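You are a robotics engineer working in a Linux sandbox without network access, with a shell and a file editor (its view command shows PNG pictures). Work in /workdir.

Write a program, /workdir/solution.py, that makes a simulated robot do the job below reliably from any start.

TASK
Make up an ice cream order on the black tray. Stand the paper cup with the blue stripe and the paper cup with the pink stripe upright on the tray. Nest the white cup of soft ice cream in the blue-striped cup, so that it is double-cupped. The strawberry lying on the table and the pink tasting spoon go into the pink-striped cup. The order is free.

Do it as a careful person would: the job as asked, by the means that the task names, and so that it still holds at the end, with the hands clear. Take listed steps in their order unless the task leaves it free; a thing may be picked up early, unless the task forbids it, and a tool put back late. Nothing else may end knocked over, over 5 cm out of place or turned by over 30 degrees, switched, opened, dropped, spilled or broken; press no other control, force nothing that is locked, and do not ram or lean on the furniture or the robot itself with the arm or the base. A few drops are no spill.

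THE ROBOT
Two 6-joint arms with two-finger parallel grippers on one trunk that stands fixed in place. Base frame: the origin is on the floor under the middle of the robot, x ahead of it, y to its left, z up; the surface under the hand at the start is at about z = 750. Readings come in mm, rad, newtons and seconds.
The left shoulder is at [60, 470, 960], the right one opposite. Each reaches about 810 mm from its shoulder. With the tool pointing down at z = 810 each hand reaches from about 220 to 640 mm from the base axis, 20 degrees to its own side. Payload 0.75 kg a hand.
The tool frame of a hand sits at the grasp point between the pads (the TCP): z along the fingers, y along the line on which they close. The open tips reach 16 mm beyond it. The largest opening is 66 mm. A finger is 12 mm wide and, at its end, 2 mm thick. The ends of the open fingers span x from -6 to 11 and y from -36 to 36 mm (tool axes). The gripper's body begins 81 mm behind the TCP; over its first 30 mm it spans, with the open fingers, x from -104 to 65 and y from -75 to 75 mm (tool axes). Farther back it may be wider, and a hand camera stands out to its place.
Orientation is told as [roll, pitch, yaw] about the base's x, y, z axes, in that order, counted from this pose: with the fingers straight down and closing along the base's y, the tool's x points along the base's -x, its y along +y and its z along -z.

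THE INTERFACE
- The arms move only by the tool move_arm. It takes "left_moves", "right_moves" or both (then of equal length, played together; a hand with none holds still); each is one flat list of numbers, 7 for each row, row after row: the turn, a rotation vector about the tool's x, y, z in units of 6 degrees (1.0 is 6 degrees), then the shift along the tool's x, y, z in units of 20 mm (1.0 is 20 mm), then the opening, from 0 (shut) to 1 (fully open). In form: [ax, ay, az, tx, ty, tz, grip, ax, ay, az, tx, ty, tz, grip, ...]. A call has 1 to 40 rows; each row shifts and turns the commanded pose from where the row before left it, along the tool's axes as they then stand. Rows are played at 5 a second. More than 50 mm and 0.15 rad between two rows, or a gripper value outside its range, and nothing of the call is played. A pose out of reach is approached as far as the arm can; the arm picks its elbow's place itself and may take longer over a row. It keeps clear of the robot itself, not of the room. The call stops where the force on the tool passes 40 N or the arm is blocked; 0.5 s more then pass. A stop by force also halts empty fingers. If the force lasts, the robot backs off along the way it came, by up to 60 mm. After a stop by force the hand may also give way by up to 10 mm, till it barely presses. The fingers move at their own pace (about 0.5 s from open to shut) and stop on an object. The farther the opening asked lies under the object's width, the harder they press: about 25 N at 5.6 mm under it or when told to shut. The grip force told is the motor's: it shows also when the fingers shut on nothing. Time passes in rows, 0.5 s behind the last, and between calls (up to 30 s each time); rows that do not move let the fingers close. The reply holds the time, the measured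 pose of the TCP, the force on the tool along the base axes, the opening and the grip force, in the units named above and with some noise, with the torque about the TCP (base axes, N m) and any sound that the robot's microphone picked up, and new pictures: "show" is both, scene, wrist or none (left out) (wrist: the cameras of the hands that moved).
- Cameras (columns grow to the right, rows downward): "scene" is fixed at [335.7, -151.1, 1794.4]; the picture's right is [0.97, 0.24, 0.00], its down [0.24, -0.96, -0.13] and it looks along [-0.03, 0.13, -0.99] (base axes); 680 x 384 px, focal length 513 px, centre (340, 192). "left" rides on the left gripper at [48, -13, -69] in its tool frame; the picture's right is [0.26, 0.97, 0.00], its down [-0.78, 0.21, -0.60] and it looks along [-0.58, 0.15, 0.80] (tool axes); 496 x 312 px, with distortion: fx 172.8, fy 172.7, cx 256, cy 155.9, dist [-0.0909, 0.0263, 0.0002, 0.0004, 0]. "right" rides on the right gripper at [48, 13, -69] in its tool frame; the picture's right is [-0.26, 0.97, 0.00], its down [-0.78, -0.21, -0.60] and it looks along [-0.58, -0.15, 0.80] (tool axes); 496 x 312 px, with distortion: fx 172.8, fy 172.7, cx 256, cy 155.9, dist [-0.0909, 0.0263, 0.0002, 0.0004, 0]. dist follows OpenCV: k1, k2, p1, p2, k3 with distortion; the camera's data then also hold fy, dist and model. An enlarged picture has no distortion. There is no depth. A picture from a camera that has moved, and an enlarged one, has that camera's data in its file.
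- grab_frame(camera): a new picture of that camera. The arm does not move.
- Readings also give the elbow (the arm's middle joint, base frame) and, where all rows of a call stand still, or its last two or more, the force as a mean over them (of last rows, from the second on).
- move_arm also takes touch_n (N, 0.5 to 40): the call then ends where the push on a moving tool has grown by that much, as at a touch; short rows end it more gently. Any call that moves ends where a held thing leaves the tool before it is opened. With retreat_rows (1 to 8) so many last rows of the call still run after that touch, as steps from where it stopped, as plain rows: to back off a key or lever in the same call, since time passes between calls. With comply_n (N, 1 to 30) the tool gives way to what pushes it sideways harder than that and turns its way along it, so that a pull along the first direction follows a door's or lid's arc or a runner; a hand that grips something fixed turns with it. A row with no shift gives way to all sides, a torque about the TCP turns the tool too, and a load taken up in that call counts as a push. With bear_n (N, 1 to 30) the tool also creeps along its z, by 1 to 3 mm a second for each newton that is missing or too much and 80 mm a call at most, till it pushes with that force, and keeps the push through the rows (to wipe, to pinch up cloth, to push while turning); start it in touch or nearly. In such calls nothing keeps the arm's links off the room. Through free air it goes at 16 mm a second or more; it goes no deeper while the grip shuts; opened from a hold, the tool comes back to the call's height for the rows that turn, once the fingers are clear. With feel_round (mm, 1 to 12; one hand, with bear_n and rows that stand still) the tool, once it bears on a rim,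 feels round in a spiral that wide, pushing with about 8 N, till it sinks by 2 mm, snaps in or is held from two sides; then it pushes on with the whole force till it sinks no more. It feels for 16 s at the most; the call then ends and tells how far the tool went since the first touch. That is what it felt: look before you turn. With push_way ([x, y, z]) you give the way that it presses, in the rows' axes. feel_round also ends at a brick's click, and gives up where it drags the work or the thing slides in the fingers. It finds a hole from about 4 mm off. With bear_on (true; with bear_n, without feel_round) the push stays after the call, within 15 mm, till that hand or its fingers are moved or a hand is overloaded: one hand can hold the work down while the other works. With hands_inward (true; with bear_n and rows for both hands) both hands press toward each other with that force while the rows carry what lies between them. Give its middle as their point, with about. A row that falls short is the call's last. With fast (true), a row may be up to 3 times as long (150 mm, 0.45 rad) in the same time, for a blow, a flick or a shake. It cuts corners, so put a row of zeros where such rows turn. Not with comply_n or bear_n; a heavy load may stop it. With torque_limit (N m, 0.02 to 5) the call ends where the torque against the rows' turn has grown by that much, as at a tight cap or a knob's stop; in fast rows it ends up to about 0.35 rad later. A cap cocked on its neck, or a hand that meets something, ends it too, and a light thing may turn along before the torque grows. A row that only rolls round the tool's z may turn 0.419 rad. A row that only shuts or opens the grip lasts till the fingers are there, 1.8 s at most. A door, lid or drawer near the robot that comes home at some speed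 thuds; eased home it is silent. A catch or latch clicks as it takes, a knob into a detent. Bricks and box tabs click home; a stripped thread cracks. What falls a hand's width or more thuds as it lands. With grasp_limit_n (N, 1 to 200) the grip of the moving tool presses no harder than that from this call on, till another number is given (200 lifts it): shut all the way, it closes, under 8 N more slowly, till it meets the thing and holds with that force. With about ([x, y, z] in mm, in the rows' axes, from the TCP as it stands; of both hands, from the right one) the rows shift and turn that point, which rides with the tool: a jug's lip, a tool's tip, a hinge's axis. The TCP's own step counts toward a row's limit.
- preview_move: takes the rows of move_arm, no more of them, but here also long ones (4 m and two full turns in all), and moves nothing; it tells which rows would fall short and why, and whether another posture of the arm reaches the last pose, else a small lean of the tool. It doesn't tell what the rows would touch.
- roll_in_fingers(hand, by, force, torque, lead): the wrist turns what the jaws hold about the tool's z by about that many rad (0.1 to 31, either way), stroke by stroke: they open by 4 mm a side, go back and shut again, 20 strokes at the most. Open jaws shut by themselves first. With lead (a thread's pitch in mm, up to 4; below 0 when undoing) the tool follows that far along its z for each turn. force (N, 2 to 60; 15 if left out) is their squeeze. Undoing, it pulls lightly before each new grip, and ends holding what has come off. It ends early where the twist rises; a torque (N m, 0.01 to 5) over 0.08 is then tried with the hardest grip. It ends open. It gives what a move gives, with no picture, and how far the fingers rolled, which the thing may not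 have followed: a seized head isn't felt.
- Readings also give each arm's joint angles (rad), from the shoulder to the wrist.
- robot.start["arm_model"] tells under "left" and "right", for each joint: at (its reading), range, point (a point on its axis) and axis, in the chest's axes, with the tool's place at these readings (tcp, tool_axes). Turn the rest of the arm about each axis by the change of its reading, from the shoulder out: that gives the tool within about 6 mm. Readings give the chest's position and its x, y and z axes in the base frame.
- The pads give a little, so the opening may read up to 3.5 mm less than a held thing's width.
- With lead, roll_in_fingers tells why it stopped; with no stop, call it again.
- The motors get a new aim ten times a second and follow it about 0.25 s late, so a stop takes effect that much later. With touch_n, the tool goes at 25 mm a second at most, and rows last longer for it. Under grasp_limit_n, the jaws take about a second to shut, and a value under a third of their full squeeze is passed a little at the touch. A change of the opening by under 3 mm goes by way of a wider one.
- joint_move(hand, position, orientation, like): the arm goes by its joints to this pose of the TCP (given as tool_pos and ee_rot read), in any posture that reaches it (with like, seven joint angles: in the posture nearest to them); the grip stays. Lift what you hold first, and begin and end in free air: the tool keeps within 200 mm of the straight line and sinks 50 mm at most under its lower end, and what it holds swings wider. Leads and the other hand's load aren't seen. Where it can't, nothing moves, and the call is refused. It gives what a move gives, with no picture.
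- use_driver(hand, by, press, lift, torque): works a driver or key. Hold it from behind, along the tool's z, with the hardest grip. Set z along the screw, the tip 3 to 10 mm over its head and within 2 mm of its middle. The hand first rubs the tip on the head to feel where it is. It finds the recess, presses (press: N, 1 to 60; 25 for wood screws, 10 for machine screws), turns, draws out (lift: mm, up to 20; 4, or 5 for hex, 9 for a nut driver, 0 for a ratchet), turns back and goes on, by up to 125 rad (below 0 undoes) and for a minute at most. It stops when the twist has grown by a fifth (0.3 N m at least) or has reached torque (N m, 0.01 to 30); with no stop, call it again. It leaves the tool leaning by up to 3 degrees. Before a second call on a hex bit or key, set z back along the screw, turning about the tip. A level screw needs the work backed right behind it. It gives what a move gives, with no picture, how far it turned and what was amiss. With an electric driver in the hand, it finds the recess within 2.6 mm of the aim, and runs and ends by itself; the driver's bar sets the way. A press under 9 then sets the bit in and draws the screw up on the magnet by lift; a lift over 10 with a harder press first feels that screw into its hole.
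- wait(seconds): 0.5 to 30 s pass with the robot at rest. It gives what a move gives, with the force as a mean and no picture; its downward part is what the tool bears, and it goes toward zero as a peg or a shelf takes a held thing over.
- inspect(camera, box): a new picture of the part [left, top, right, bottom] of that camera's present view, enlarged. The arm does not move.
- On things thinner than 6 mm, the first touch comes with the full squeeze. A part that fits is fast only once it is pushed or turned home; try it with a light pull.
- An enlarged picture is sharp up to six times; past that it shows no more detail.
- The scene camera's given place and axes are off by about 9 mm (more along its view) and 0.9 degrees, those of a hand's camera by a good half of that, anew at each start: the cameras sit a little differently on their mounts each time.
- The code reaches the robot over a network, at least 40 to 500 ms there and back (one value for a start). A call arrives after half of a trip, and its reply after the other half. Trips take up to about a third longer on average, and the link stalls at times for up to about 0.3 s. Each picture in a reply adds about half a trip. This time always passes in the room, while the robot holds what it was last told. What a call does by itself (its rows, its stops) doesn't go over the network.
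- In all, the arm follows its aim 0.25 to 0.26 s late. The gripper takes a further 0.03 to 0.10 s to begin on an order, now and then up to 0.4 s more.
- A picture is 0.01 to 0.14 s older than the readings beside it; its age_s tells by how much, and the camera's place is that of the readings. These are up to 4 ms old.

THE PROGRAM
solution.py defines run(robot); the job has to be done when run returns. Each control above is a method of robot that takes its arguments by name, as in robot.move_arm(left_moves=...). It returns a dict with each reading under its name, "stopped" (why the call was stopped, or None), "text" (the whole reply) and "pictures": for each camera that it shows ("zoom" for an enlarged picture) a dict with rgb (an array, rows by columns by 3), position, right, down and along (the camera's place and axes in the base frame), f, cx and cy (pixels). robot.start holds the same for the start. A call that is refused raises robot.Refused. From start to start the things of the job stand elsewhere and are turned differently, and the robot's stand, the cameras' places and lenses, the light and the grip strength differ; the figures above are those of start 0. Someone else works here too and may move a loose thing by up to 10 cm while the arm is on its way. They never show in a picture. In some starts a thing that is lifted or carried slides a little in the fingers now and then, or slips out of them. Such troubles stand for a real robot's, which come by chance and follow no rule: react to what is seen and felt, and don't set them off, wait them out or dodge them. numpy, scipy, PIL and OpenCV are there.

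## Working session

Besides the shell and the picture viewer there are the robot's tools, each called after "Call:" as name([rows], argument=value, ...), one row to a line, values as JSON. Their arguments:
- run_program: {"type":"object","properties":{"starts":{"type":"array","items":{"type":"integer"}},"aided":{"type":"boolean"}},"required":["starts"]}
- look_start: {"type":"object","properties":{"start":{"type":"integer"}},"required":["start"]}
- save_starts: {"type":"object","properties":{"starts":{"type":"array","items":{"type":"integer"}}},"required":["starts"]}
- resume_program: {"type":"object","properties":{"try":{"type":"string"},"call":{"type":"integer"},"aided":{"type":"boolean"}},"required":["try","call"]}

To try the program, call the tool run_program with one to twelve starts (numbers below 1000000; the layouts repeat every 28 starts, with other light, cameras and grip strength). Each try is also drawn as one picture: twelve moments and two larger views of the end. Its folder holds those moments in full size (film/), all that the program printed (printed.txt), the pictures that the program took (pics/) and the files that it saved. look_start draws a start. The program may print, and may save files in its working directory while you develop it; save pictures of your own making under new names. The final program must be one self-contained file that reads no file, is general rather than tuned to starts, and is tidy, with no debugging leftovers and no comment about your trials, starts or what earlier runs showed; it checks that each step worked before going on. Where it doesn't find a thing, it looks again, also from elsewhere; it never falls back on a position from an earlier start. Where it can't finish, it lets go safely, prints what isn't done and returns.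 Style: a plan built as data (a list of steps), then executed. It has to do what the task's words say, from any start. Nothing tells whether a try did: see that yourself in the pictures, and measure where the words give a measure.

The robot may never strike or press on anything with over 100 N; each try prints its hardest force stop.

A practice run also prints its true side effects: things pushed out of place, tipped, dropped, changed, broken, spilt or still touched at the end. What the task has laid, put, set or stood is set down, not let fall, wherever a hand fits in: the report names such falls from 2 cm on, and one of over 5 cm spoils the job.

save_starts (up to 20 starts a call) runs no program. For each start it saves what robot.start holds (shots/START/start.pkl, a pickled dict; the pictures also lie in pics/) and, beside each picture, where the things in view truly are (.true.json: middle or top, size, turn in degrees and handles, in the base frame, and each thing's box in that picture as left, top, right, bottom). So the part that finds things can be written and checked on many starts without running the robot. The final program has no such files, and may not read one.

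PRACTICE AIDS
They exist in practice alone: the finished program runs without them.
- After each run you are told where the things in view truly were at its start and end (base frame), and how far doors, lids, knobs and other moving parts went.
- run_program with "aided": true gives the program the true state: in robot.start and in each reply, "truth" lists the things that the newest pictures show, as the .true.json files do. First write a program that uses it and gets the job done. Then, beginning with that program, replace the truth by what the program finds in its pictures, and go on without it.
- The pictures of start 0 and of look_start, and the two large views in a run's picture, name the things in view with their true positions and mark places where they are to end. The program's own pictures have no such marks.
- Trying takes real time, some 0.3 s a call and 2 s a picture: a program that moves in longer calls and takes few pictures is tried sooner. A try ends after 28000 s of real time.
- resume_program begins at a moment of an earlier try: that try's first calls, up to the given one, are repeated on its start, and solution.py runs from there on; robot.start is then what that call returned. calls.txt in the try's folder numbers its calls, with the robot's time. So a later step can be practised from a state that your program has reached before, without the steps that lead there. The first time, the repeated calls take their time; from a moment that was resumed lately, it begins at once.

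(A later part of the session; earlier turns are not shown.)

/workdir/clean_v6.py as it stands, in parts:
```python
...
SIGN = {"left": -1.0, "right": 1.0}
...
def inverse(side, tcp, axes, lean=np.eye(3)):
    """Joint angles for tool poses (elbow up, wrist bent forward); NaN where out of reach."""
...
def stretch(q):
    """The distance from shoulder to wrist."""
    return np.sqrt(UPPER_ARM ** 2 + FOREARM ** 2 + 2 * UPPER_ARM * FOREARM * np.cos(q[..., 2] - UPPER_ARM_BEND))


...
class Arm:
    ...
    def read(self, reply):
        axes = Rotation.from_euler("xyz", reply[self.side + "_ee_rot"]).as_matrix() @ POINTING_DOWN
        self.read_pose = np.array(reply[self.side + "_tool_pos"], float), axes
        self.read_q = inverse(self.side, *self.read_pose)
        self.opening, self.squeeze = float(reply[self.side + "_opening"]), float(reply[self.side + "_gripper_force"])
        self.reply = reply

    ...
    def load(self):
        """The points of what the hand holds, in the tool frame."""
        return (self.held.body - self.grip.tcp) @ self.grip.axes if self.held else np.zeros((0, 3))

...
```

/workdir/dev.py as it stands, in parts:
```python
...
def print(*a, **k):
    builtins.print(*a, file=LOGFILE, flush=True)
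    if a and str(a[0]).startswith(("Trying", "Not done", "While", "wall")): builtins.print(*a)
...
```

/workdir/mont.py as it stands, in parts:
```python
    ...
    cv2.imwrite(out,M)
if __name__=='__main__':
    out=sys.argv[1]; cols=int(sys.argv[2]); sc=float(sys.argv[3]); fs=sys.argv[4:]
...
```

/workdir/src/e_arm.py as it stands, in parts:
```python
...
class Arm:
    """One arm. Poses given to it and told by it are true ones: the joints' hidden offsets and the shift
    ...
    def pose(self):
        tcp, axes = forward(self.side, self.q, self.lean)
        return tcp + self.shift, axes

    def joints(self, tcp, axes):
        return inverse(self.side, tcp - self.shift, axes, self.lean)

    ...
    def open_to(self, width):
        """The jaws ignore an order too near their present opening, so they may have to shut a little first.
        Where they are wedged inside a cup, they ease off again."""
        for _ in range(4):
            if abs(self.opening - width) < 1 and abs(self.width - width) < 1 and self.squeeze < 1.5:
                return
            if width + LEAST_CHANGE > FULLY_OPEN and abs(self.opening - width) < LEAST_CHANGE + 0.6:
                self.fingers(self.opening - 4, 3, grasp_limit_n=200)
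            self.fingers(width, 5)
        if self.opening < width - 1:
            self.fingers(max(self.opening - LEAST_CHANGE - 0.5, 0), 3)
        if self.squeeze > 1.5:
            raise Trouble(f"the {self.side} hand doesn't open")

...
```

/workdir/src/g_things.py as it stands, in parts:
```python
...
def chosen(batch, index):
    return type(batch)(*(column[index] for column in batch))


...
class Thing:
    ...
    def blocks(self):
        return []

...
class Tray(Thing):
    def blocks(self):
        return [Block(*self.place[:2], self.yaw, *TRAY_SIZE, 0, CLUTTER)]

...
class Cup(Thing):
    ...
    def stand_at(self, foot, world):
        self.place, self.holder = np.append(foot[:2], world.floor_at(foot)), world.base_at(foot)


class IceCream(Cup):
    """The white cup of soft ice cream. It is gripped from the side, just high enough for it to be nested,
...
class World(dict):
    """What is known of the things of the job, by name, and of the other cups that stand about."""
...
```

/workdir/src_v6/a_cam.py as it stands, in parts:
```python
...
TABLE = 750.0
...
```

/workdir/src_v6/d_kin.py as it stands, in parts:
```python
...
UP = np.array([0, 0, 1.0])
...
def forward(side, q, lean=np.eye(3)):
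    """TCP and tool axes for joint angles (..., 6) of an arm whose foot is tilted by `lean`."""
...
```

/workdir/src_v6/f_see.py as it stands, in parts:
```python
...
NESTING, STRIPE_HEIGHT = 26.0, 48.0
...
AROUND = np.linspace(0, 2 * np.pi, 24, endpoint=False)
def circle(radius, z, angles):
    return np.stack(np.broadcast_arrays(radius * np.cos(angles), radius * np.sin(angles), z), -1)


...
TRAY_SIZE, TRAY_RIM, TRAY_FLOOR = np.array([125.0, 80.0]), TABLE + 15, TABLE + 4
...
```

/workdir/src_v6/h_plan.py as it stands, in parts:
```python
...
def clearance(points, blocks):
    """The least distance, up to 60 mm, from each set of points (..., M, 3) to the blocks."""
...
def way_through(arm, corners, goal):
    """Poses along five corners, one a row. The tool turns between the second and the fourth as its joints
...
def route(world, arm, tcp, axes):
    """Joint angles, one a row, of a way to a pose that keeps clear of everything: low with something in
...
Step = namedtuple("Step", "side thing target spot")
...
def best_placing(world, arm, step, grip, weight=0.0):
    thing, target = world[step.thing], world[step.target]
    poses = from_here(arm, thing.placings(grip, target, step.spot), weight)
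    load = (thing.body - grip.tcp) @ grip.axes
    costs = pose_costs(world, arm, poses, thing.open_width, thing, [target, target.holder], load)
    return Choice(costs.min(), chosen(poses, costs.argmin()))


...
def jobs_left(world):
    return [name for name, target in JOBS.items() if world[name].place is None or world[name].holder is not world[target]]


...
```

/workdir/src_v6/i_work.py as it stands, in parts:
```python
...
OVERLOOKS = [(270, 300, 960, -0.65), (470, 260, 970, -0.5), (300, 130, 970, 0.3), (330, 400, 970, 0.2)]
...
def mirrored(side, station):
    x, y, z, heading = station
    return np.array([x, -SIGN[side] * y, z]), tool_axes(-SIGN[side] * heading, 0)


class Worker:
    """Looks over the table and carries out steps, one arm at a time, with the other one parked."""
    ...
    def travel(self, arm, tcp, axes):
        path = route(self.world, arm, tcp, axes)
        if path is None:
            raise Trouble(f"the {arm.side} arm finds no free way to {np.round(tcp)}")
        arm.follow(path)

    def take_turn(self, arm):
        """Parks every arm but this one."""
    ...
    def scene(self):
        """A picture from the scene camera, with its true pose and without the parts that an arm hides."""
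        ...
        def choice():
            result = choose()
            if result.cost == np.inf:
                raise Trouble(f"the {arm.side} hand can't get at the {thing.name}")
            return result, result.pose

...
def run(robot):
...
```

View /workdir/runs/045_start72329/film.png

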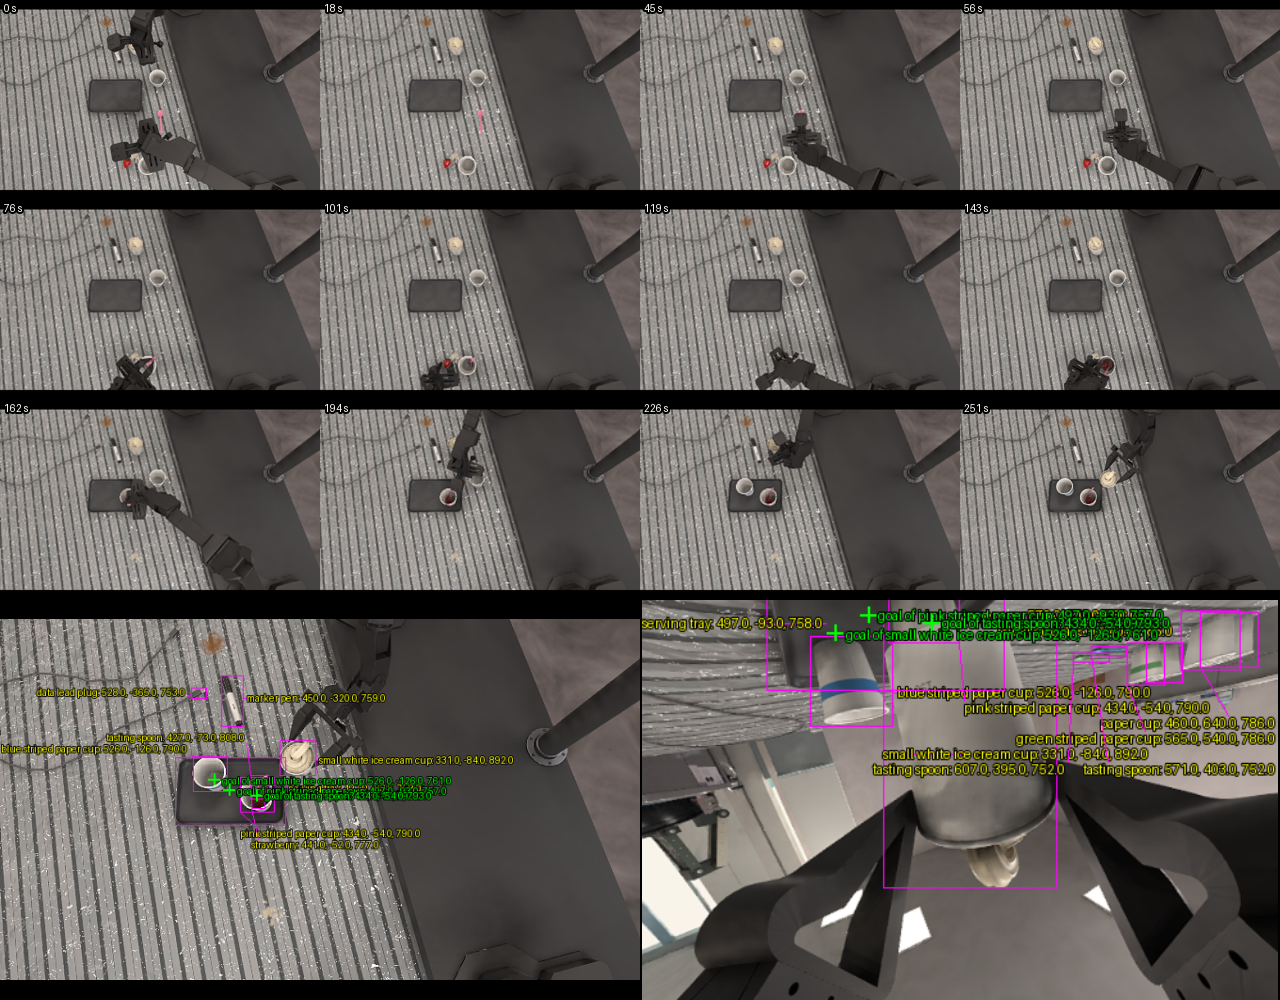

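```bash
cd /workdir && ls runs/045_start72329/pics | grep json | tail -45 | head -14 | tr '\n' ' '; cat > post.py <<'E'
import json,sys,numpy as np
np.set_printoptions(precision=3,suppress=True)
exec(open('clean_v6.py').read())
for f in sys.argv[1:]:
    j=json.load(open(f)); side='right' if 'right' in f else 'left'
    cam=np.column_stack([j[k] for k in('right','down','along')]); s=-SIGN[side]
    m=np.column_stack([[0.26*s,0.97,0],[-0.78,0.21*s,-0.6],[-0.58,0.15*s,0.8]]); u,_,vt=np.linalg.svd(m); m=u@vt
    axes=cam@m.T; tcp=np.array(j['position'])-axes@[48,-13*s,-69]
    q=inverse(side,tcp,axes); print(f[-16:],tcp.round(),q,stretch(q).round())
E
python3 post.py runs/045_start72329/pics/1[45][0-9]_right.json runs/045_start72329/pics/16[0-3]_right.json; python3 - <<'E'
import pickle,glob
s=pickle.load(open(sorted(glob.glob('/workdir/shots/*/start.pkl'))[0],'rb'))
for k,v in s['arm_model']['right'].items(): print(k,v)
E
```

```text
132_scene.json 134_right.json 135_scene.json 142_right.json 147_right.json 149_right.json 155_right.json 156_scene.json 158_right.json 159_right.json 160_right.json 161_right.json 162_right.json 163_right.json s/142_right.json [ 526. -178.  877.] [0.538 0.672 1.177 0.065 1.155 1.168] 535.0
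s/147_right.json [ 332. -254.  903.] [ 0.887  0.246  1.864 -0.396  1.318  2.227] 407.0
s/149_right.json [ 327. -242.  810.] [ 1.057  0.7    1.714 -0.649  1.495  2.564] 440.0
s/155_right.json [ 342. -287.  846.] [ 0.972  0.549  1.858 -0.71   1.471  2.512] 409.0
s/158_right.json [318. -96. 909.] [ 1.254  0.281  2.31  -2.143  0.868  2.562] 298.0
s/159_right.json [318. -96. 909.] [ 1.254  0.281  2.31  -2.143  0.868  2.562] 298.0
s/160_right.json [318. -96. 909.] [ 1.254  0.281  2.31  -2.143  0.868  2.562] 298.0
s/161_right.json [318. -96. 909.] [ 1.254  0.281  2.31  -2.143  0.868  2.562] 298.0
s/162_right.json [318. -96. 909.] [ 1.254  0.281  2.31  -2.143  0.868  2.562] 298.0
s/163_right.json [318. -96. 909.] [ 1.254  0.281  2.31  -2.143  0.868  2.562] 298.0
at [1.05243, 0.28065, 0.0, 1.11317, 0.00052, 1.76121, 1.05208]
range [[-3.05433, 3.05433], [-1.81514, 1.22173], [0.0, 0.0], [0.03491, 3.10669], [-3.05433, 3.05433], [-1.8326, 2.19911], [-3.05433, 3.05433]]
point [[60.0, -470.0, -48.0], [60.0, -470.0, 0.0], [60.0, -470.0, 0.0], [129.5, -348.1, 271.8], [227.0, -177.1, 307.0], [275.8, -91.6, 324.6], [275.1, -92.8, 219.9]]
axis [[0.0, 0.0, 1.0], [-0.8687, 0.4954, 0.0], [0.0, 0.0, 0.0], [-0.8687, 0.4954, 0.0], [0.4877, 0.8551, 0.1762], [-0.8687, 0.4953, 0.0005], [-0.007, -0.0113, -0.9999]]
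slides [False, False, False, False, False, False, False]
tcp [274.5, -93.9, 124.9]
tool_axes [[-1.0, 0.0002, 0.0062], [0.0002, 0.9999, -0.0113], [-0.0062, -0.0113, -0.9999]]
```

```bash
cd /workdir && cat > sim.py <<'E'
import pickle,glob,sys,numpy as np
np.set_printoptions(precision=2,suppress=True,linewidth=200)
exec('\n'.join(open(f).read() for f in sorted(glob.glob('src/[a-y]_*.py'))))
class R: start=pickle.load(open(sorted(glob.glob('/workdir/shots/*/start.pkl'))[0],'rb'))
def mkworld(pos):
    w=World()
    w['tray'].place=np.array([*pos['tray'][:2],TRAY_FLOOR]); w['tray'].yaw=pos['tray'][2]
    for n in('pink cup','blue cup','white cup'): w[n].stand_at(np.array([*pos[n],0.]),w)
    return w
E
cat > t1.py <<'E'
exec(open('sim.py').read())
w=mkworld({'tray':(497,-93,np.radians(-13)),'pink cup':(434,-54),'blue cup':(526,-126),'white cup':(351,-297)})
w['pink cup'].spoon_yaw=1.2
arm=Arm(R,'right'); arm.read_q=np.array([1.254,0.281,2.31,-2.143,0.868,2.562]); arm.opening=60
print(arm.pose)
arm.held=w['white cup']
g=IceCream.grips; print(np.degrees(np.arccos(-arm.pose[1][2,2])))
for k in range(4):
    print(k,np.degrees(np.arccos(-g.axes[k][2,2])))
arm.grip=chosen(g,3)
st=Step('right','white cup','blue cup',NESTING*UP)
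p=best_placing(w,arm,st,arm.grip,0.7); print(p.cost,p.pose.tcp+p.pose.way_in, arm.joints(p.pose.tcp+p.pose.way_in,p.pose.axes))
tcp,axes=p.pose.tcp+p.pose.way_in,p.pose.axes
print(route(w,arm,tcp,axes))
here=arm.pose[0]
way=way_through(arm,np.array([here,here,(here+tcp)/2,tcp,tcp]),arm.joints(tcp,axes))
print(np.column_stack([way[0],arm.joints(*way)]))
E
python3 t1.py
```

```text
(array([317.69, -95.82, 908.96]), array([[-0.25, -0.51,  0.82],
       [-0.24,  0.86,  0.46],
       [-0.94, -0.09, -0.33]]))
70.44797733986104
0 34.999999999999986
1 45.00000000000001
2 55.00000000000001
3 63.0
3.423857966732563 [ 526.   -141.93  898.96] [ 0.31  0.69  1.45  1.3   1.08 -2.  ]
None
[[ 317.69  -95.82  908.96    1.21    0.21    2.29   -2.05    0.68    2.51]
 [ 317.69  -95.82  908.96    1.21    0.21    2.29   -2.05    0.68    2.51]
 [ 321.85  -96.74  908.76    1.22    0.23    2.27   -1.99    0.7     2.47]
 [ 326.02  -97.66  908.56    1.22    0.24    2.25   -1.93    0.72    2.45]
 [ 330.19  -98.59  908.36    1.23    0.25    2.23   -1.88    0.74    2.42]
 [ 334.35  -99.51  908.16    1.23    0.27    2.2    -1.83    0.76    2.4 ]
 [ 338.52 -100.43  907.96    1.23    0.28    2.18   -1.79    0.78    2.38]
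 [ 342.69 -101.35  907.76    1.23    0.29    2.16   -1.76    0.8     2.37]
 [ 346.85 -102.27  907.56    1.22    0.3     2.15   -1.73    0.81    2.35]
 [ 351.02 -103.2   907.36    1.22    0.31    2.13   -1.7     0.83    2.34]
 [ 355.18 -104.12  907.16    1.21    0.32    2.11   -1.68    0.84    2.33]
 [ 359.35 -105.04  906.96    1.2     0.33    2.1    -1.67    0.84    2.32]
 [ 363.52 -105.96  906.76    1.2     0.33    2.09   -1.66    0.85    2.32]
 [ 367.68 -106.89  906.56    1.19    0.34    2.08   -1.66    0.85    2.31]
 [ 371.85 -107.81  906.36    1.18    0.34    2.07   -1.66    0.84    2.31]
 [ 376.02 -108.73  906.16    1.16    0.35    2.07   -1.67    0.84    2.31]
 [ 380.18 -109.65  905.96    1.15    0.35    2.07   -1.69    0.82    2.31]
 [ 384.35 -110.57  905.76    1.14    0.35    2.07   -1.71    0.81    2.32]
 [ 388.51 -111.5   905.56    1.12    0.34    2.08   -1.74    0.79    2.33]
 [ 392.68 -112.42  905.36    1.1     0.34    2.09   -1.78    0.76    2.34]
 [ 396.85 -113.34  905.16    1.08    0.33    2.1    -1.83    0.73    2.36]
 [ 401.01 -114.26  904.96    1.06    0.33    2.11   -1.89    0.7     2.38]
 [ 405.18 -115.19  904.76    1.03    0.32    2.12   -1.97    0.66    2.41]
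 [ 409.35 -116.11  904.56    1.      0.31    2.14   -2.06    0.62    2.46]
 [ 413.51 -117.03  904.36    0.97    0.31    2.15   -2.17    0.58    2.52]
 [ 417.68 -117.95  904.16    0.93    0.3     2.16   -2.31    0.53    2.6 ]
 [ 421.84 -118.88  903.96    0.89    0.3     2.17   -2.48    0.5     2.7 ]
 [ 426.01 -119.8   903.76    0.84    0.3     2.17   -2.68    0.46    2.82]
 [ 430.18 -120.72  903.56    0.8     0.3     2.17   -2.9     0.44    2.98]
 [ 434.34 -121.64  903.36    0.75    0.3     2.17    3.13    0.43   -3.13]
 [ 438.51 -122.56  903.16    0.7     0.31    2.15    2.87    0.43   -2.95]
 [ 442.68 -123.49  902.96    0.65    0.32    2.13    2.63    0.45   -2.79]
 [ 446.84 -124.41  902.76    0.61    0.34    2.11    2.41    0.49   -2.64]
 [ 451.01 -125.33  902.56    0.57    0.35    2.08    2.22    0.53   -2.52]
 [ 455.17 -126.25  902.36    0.53    0.37    2.04    2.06    0.58   -2.42]
 [ 459.34 -127.18  902.16    0.5     0.4     2.      1.93    0.63   -2.35]
 [ 463.51 -128.1   901.96    0.47    0.42    1.96    1.81    0.68   -2.29]
 [ 467.67 -129.02  901.76    0.44    0.45    1.91    1.72    0.74   -2.24]
 [ 471.84 -129.94  901.56    0.42    0.47    1.86    1.64    0.79   -2.2 ]
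 [ 476.01 -130.86  901.36    0.4     0.5     1.82    1.57    0.83   -2.17]
 [ 480.17 -131.79  901.16    0.39    0.52    1.77    1.52    0.88   -2.14]
 [ 484.34 -132.71  900.96    0.38    0.54    1.73    1.47    0.92   -2.12]
 [ 488.5  -133.63  900.76    0.37    0.57    1.69    1.43    0.95   -2.1 ]
 [ 492.67 -134.55  900.56    0.36    0.59    1.65    1.4     0.98   -2.09]
 [ 496.84 -135.48  900.36    0.35    0.61    1.61    1.37    1.01   -2.07]
 [ 501.   -136.4   900.16    0.34    0.62    1.58    1.35    1.03   -2.06]
 [ 505.17 -137.32  899.96    0.33    0.64    1.55    1.33    1.05   -2.05]
 [ 509.34 -138.24  899.76    0.33    0.65    1.52    1.32    1.06   -2.04]
 [ 513.5  -139.17  899.56    0.32    0.67    1.5     1.31    1.07   -2.03]
 [ 517.67 -140.09  899.36    0.32    0.68    1.48    1.31    1.08   -2.02]
 [ 521.83 -141.01  899.16    0.31    0.69    1.46    1.3     1.08   -2.01]
 [ 526.   -141.93  898.96    0.31    0.69    1.45    1.3     1.08   -2.  ]
 [ 526.   -141.93  898.96    0.31    0.69    1.45    1.3     1.08   -2.  ]]
```

```bash
cd /workdir && nproc && free -g | head -2 && ls shots | wc -l && ls shots | tr '\n' ' ' && ls shots/0 shots/0/pics && python3 -c "
import json,glob
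f=glob.glob('shots/0/pics/*scene.true.json')[0]; j=json.load(open(f)); print(j if isinstance(j,dict) else j[:3])"
```

```text
2
               total        used        free      shared  buff/cache   available
Mem:               3           0           3           0           0           3
28
0 1 10 11 12 13 14 15 16 17 18 19 2 20 21 22 23 24 25 26 27 3 4 5 6 7 8 9 shots/0:
pics
start.pkl

shots/0/pics:
000_left.json
000_left.png
000_left.true.json
000_right.json
000_right.png
000_right.true.json
000_scene.json
000_scene.png
000_scene.true.json
{'time_s': 0.0, 'things': [{'name': 'blue striped paper cup', 'centre': [314.0, -99.0, 786.0], 'size': [69.0, 67.0, 71.0], 'yaw': -132.0, 'tilt': 0, 'foot_top_z': [750.0, 821.0], 'box': [316, 218, 353, 249]}, {'name': 'serving tray', 'centre': [547.0, -141.0, 758.0], 'size': [160.0, 250.0, 16.0], 'yaw': 96.0, 'tilt': 0, 'foot_top_z': [750.0, 766.0], 'box': [377, 233, 510, 329]}, {'name': 'small white ice cream cup', 'centre': [282.0, -239.0, 804.0], 'size': [69.0, 69.0, 108.0], 'yaw': 174.0, 'tilt': 0, 'foot_top_z': [750.0, 858.0], 'box': [280, 279, 319, 319]}, {'name': 'pink striped paper cup', 'centre': [261.0, 171.0, 786.0], 'size': [69.0, 67.0, 71.0], 'yaw': -129.0, 'tilt': 0, 'foot_top_z': [750.0, 821.0], 'box': [324, 72, 361, 112]}, {'name': 'strawberry', 'centre': [480.0, 166.0, 765.0], 'size': [39.0, 34.0, 29.0], 'yaw': -82.0, 'tilt': 0, 'foot_top_z': [750.0, 779.0], 'box': [436, 118, 453, 138]}, {'name': 'tasting spoon', 'centre': [321.0, 49.0, 752.0], 'size': [108.0, 25.0, 5.0], 'yaw': 100.0, 'tilt': 0, 'foot_top_z': [750.0, 755.0], 'box': [351, 137, 363, 189]}, {'name': 'tasting spoon', 'centre': [571.0, 403.0, 752.0], 'size': [108.0, 25.0, 5.0], 'yaw': -89.0, 'tilt': 0, 'foot_top_z': [750.0, 755.0], 'box': [501, 9, 516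, 56]}, {'name': 'marker pen', 'centre': [450.0, -320.0, 759.0], 'size': [135.0, 20.0, 18.0], 'yaw': -85.0, 'tilt': 0, 'foot_top_z': [750.0, 768.0], 'box': [366, 323, 385, 384]}, {'name': 'tasting spoon', 'centre': [607.0, 395.0, 752.0], 'size': [108.0, 25.0, 5.0], 'yaw': -85.0, 'tilt': 0, 'foot_top_z': [750.0, 755.0], 'box': [518, 16, 530, 63]}]}
```

```bash
cd /workdir && cat > kin.py <<'E'
# kinematic dry runs of whole jobs: kin.py first last [srcdir]
import pickle,glob,sys,json,time,numpy as np
np.set_printoptions(precision=2,suppress=True,linewidth=200)
SRC=sys.argv[3] if len(sys.argv)>3 else 'src'
exec('\n'.join(open(f).read() for f in sorted(glob.glob(SRC+'/[a-y]_*.py'))))
class R: start=pickle.load(open('shots/0/start.pkl','rb'))
N={'blue cup':'blue striped paper cup','pink cup':'pink striped paper cup','white cup':'small white ice cream cup','strawberry':'strawberry','tray':'serving tray','spoon':'tasting spoon'}
def layout(k):
    T=[]
    for f in glob.glob(f'shots/{k}/pics/*.true.json'): T+=json.load(open(f))['things']
    out={}
    for n,t in N.items():
        c=[x for x in T if x['name']==t]
        if n=='spoon': c.sort(key=lambda x:x['centre'][0])
        out[n]=(np.array(c[0]['centre'],float),np.radians(c[0]['yaw']))
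    return out
EV=[]; S=dict(rows=0)
def follow(arm,path,learn=True):
    S['rows']+=len(path); arm.read_q=path[-1]-arm.offsets
    if arm.held and isinstance(arm.held,Cup): S['high']=max(S.get('high',0),(forward(arm.side,path)[0][:,2]-(arm.grip.tcp[2])-TABLE).max())
Arm.follow=follow
Arm.settle=lambda *a:None
def jump(arm,tcp,axes): arm.read_q=arm.joints(tcp,axes); arm.command=(tcp,axes)
Arm.jump=jump
def fingers(arm,width,*a,**k): arm.width=width; arm.opening=max(width,S['w'] if k.get('grasp_limit_n') else 0)
Arm.fingers=fingers; Arm.open_to=fingers
def pinch(arm,*a,**k): arm.opening=8
Arm.pinch_up=pinch
Arm.holds=lambda arm:True
Arm.look=lambda *a:None
def sight(thing,*a):
    if S['move']==thing.name and thing.holder is S['W']['table'] and S['rng'].random()<0.5:
        for _ in range(20):
            p=thing.place+circle(S['rng'].uniform(30,100),0,S['rng'].uniform(0,7))
            if p[0]>225 and clearance((p+circle(55 if thing.name=='spoon' else 38,0.,AROUND))[None]*[1,1,0]+TABLE*UP,S['W'].blocks([thing]))>3:
                old=thing.place; thing.place=p; S['move']=None
                for c in S['W'].values():
                    if c.holder is thing: c.place=c.place+p-old
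                break
    return True
for c in (Tray,Cup,IceCream,Loose,Spoon): c.sight=sight; c.shows_in_place=lambda *a:True
IceCream.release=lambda t,arm,target:arm.open_to(66)
Worker.scene=lambda w:None
Worker.glance=lambda w,but:None
def survey(w):
    w.take_turn(None); w.world=S['W']
    for arm in w.arms.values():
        w.take_turn(arm); w.travel(arm,*mirrored(arm.side,OVERLOOKS[0]))
        for cup in (w.world['pink cup'],w.world['blue cup']):
            if 0<=-SIGN[arm.side]*cup.place[1]<480: w.look_at(arm,cup,*arm.pose,slant=(40,56))
Worker.survey=survey
_la=Worker.look_at
def look_at(w,arm,thing,*a,**k):
    r=_la(w,arm,thing,*a,**k)
    if not r: EV.append(f'no view of {thing.name} in {thing.holder.name} held {arm.held and arm.held.name}')
    return r
Worker.look_at=look_at
_co=Worker.carry_out
def carry_out(w,step):
    S['w']={'white cup':61,'strawberry':32,'spoon':8}.get(step.thing,2); S['steps']+=1; return _co(w,step)
Worker.carry_out=carry_out
import builtins
def print(*a): EV.append(' '.join(map(str,a)))
def setup(seed):
    rng=np.random.default_rng(seed); L=layout(seed%28); w=World()
    S.clear(); S.update(rng=rng,W=w,rows=0,steps=0,move=rng.choice(['spoon','strawberry','pink cup','blue cup','white cup',None,None,None]))
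    for n,(c,yaw) in L.items():
        t=w[n]; c=c+np.append(rng.normal(0,3,2),0)
        if n=='tray': t.place=np.append(c[:2],TRAY_FLOOR); t.yaw=yaw+np.pi/2
    for n,(c,yaw) in L.items():
        t=w[n]; c=c+np.append(rng.normal(0,3,2),0)
        if n!='tray': t.place=np.append(c[:2],TABLE+t.height); t.yaw=yaw; t.holder=w['table']
    return w
_init=Arm.__init__
def init(arm,robot,side):
    _init(arm,robot,side); arm.shift=np.append(S['rng'].normal(0,4,2),0)
Arm.__init__=init
if __name__=='__main__':
  for seed in (range(int(sys.argv[1]),int(sys.argv[2])) if ',' not in sys.argv[1] else map(int,sys.argv[1].strip(',').split(','))):
    EV.clear(); w=setup(seed); t=time.time()
    try: run(R)
    except Exception as e: EV.append('CRASH '+repr(e))
    short=list(dict.fromkeys(EV))
    builtins.print(seed,'OK ' if not jobs_left(w) else 'FAIL',f"{time.time()-t:.0f}s rows {S['rows']} steps {S['steps']} high {S.get('high',0):.0f}",' | '.join(short)[:420],flush=True)
E
export OMP_NUM_THREADS=1 OPENBLAS_NUM_THREADS=1; timeout 300 python3 kin.py 0 6 src_v6
```

```text
0 OK  3s rows 709 steps 5 high 107 
1 OK  8s rows 667 steps 5 high 120 
2 OK  3s rows 701 steps 5 high 107 
3 OK  7s rows 714 steps 5 high 107 
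4 OK  6s rows 691 steps 5 high 107 
5 OK  3s rows 654 steps 5 high 107 
```

```bash
cd /workdir && export OMP_NUM_THREADS=1 OPENBLAS_NUM_THREADS=1; mkdir -p kin; (python3 kin.py 0 280 src_v6 > kin/v6_a.txt 2>&1 &) ; python3 kin.py 280 560 src_v6 > kin/v6_b.txt 2>&1; sleep 60; echo done
```

```text
Still running in the background as job /tmp/bash_jobs.1000/3cbc18e39297 (pid 3423).
```

```bash
cd /workdir; cat kin/v6_*.txt | wc -l; grep -c FAIL kin/v6_*.txt; cat kin/v6_*.txt | awk 'NF>9' | cut -c1-260 | head -60
```

```text
347
kin/v6_a.txt:0
kin/v6_b.txt:1
12 OK  4s rows 828 steps 5 high 107 no view of spoon in pink cup held None | Trying again: the spoon didn't end up where it should.
40 OK  4s rows 837 steps 5 high 324 no view of spoon in pink cup held None | Trying again: the spoon didn't end up where it should.
68 OK  3s rows 761 steps 5 high 107 no view of spoon in pink cup held None | Trying again: the spoon didn't end up where it should.
96 OK  4s rows 802 steps 5 high 143 no view of spoon in pink cup held None | Trying again: the spoon didn't end up where it should.
116 OK  9s rows 834 steps 6 high 107 Trying again: the left hand can't get at the strawberry.
124 OK  4s rows 767 steps 5 high 107 no view of spoon in pink cup held None | Trying again: the spoon didn't end up where it should.
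152 OK  4s rows 825 steps 5 high 107 no view of spoon in pink cup held None | Trying again: the spoon didn't end up where it should.
292 OK  4s rows 800 steps 5 high 143 no view of spoon in pink cup held None | Trying again: the spoon didn't end up where it should.
348 OK  4s rows 830 steps 5 high 107 no view of spoon in pink cup held None | Trying again: the spoon didn't end up where it should.
376 OK  4s rows 786 steps 5 high 159 no view of spoon in pink cup held None | Trying again: the spoon didn't end up where it should.
404 OK  4s rows 767 steps 5 high 107 no view of spoon in pink cup held None | Trying again: the spoon didn't end up where it should.
407 FAIL 27s rows 712 steps 5 high 107 Trying again: the left hand can't get at the strawberry. | Not done: the strawberry is not in its place (pink cup).
432 OK  4s rows 770 steps 5 high 107 no view of spoon in pink cup held None | Trying again: the spoon didn't end up where it should.
```

```bash
cd /workdir && sleep 500; cat kin/v6_*.txt | wc -l; cat kin/v6_*.txt | awk '{print int($9/20)*20}' | sort -n | uniq -c | tr '\n' ';'; echo; cat kin/v6_*.txt | awk '$9>175{printf "%s:%s ", $1,$9}'; echo; cat kin/v6_*.txt | awk 'NF>9' | grep -v "no view of spoon in pink cup held None | Trying again: the spoon didn't end up where it should.$" | cut -c1-260 | head -60
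```

```text
509
    436 100;     27 120;     36 140;      5 160;      3 180;      1 280;      1 320;
33:194 40:324 61:194 173:194 178:293 471:179 527:179 
116 OK  9s rows 834 steps 6 high 107 Trying again: the left hand can't get at the strawberry.
407 FAIL 27s rows 712 steps 5 high 107 Trying again: the left hand can't get at the strawberry. | Not done: the strawberry is not in its place (pink cup).
```

```bash
cd /workdir && export OMP_NUM_THREADS=1 OPENBLAS_NUM_THREADS=1; cat > t2.py <<'E'
import sys
seeds=list(map(int,sys.argv[1].split(','))); sys.argv=['x','0','0']+sys.argv[2:]
exec(open('kin.py').read())
P=builtins.print
_f=Arm.follow
def follow(arm,path,learn=True):
    z=forward(arm.side,path)[0][:,2]
    if arm.held and isinstance(arm.held,Cup) and z.max()-arm.grip.tcp[2]-TABLE>125: P('    high',arm.held.name,sys._getframe(1).f_code.co_name,z.max().round(),'from',arm.pose[0],arm.q,'to',forward(arm.side,path[-1])[0],path[-1])
    _f(arm,path)
Arm.follow=follow
_c=Worker.carry_out
def co(w,step):
    P('  ',step.side,step.thing,step.target,w.world[step.thing].place); _c(w,step)
Worker.carry_out=co
for seed in seeds:
    EV.clear(); w=setup(seed); P(seed,S['move']); run(R); P(list(dict.fromkeys(EV)),{n:t.place[:2].round().tolist() for n,t in w.items()})
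E
python3 t2.py 40,178,33,407 src_v6
```

```text
40 white cup
   right spoon pink cup [265.13 -46.53 753.  ]
   left strawberry pink cup [532.14 113.17 765.  ]
   left pink cup tray [306.99 147.99 750.  ]
   right blue cup tray [ 227.29 -148.81  750.  ]
   right white cup blue cup [ 392.38 -309.72  750.  ]
    high white cup look_at 1135.0 from [ 350.34 -241.28  845.54] [ 1.07  0.58  1.79 -0.78  1.45  2.51] to [ 366.53 -234.16  969.52] [ 0.22  0.11  2.05  1.06  1.21 -2.05]
    high white cup travel 970.0 from [ 372.62 -234.91  969.52] [ 0.22  0.11  2.05  1.06  1.21 -2.05] to [ 499.83 -103.98  902.24] [ 0.46  0.56  1.6   1.26  0.76 -1.82]
['no view of spoon in pink cup held None', "Trying again: the spoon didn't end up where it should."] {'table': [0.0, 0.0], 'tray': [470.0, -68.0], 'pink cup': [396.0, -50.0], 'blue cup': [508.0, -91.0], 'white cup': [508.0, -91.0], 'spoon': [396.0, -28.0], 'strawberry': [396.0, -55.0]}
178 white cup
   left spoon pink cup [306.34  14.16 753.  ]
   left strawberry pink cup [533.23 232.2  765.  ]
   left pink cup tray [411.89 211.16 750.  ]
   right blue cup tray [ 276.6  -130.91  750.  ]
   right white cup blue cup [ 355.66 -343.67  750.  ]
    high white cup look_at 1104.0 from [ 349.86 -291.43  845.54] [ 0.95  0.55  1.86 -0.75  1.45  2.56] to [ 454.08 -200.5   938.76] [ 0.29  0.28  1.93  1.25  0.88 -1.94]
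    high white cup travel 939.0 from [ 451.23 -200.77  938.76] [ 0.29  0.28  1.93  1.25  0.88 -1.94] to [ 578.27 -140.01  902.24] [ 0.36  0.66  1.41  1.19  0.73 -1.66]
[] {'table': [0.0, 0.0], 'tray': [543.0, -103.0], 'pink cup': [469.0, -82.0], 'blue cup': [580.0, -127.0], 'white cup': [580.0, -127.0], 'spoon': [458.0, -95.0], 'strawberry': [466.0, -87.0]}
33 None
   left spoon pink cup [318.36  77.86 753.  ]
   left strawberry pink cup [506.68 217.56 765.  ]
   left pink cup tray [421.13 241.55 750.  ]
   right blue cup tray [ 285.63 -111.21  750.  ]
   right white cup blue cup [ 351.51 -295.33  750.  ]
    high white cup look_at 989.0 from [ 346.57 -281.76  845.54] [ 0.97  0.55  1.87 -0.74  1.46  2.57] to [325.21 -41.   989.09] [ 1.28  0.21  1.84 -1.16  0.78  1.66]
    high white cup travel 1004.0 from [325.26 -33.24 989.09] [ 1.28  0.21  1.84 -1.16  0.78  1.66] to [ 526.4  -151.37  902.24] [ 0.32  0.65  1.43  1.12  1.04 -1.85]
[] {'table': [0.0, 0.0], 'tray': [498.0, -95.0], 'pink cup': [434.0, -53.0], 'blue cup': [526.0, -129.0], 'white cup': [526.0, -129.0], 'spoon': [434.0, -31.0], 'strawberry': [434.0, -57.0]}
407 strawberry
   left spoon pink cup [299.92 120.59 753.  ]
   left strawberry pink cup [677.5  201.79 765.  ]
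   right pink cup tray [498.15  70.48 750.  ]
   right blue cup tray [ 286.07 -198.15  750.  ]
   right white cup blue cup [ 439.79 -367.89  750.  ]
["Trying again: the left hand can't get at the strawberry.", 'Not done: the strawberry is not in its place (pink cup).'] {'table': [0.0, 0.0], 'tray': [616.0, -130.0], 'pink cup': [658.0, -144.0], 'blue cup': [547.0, -151.0], 'white cup': [547.0, -151.0], 'spoon': [669.0, -163.0], 'strawberry': [741.0, 140.0]}
```

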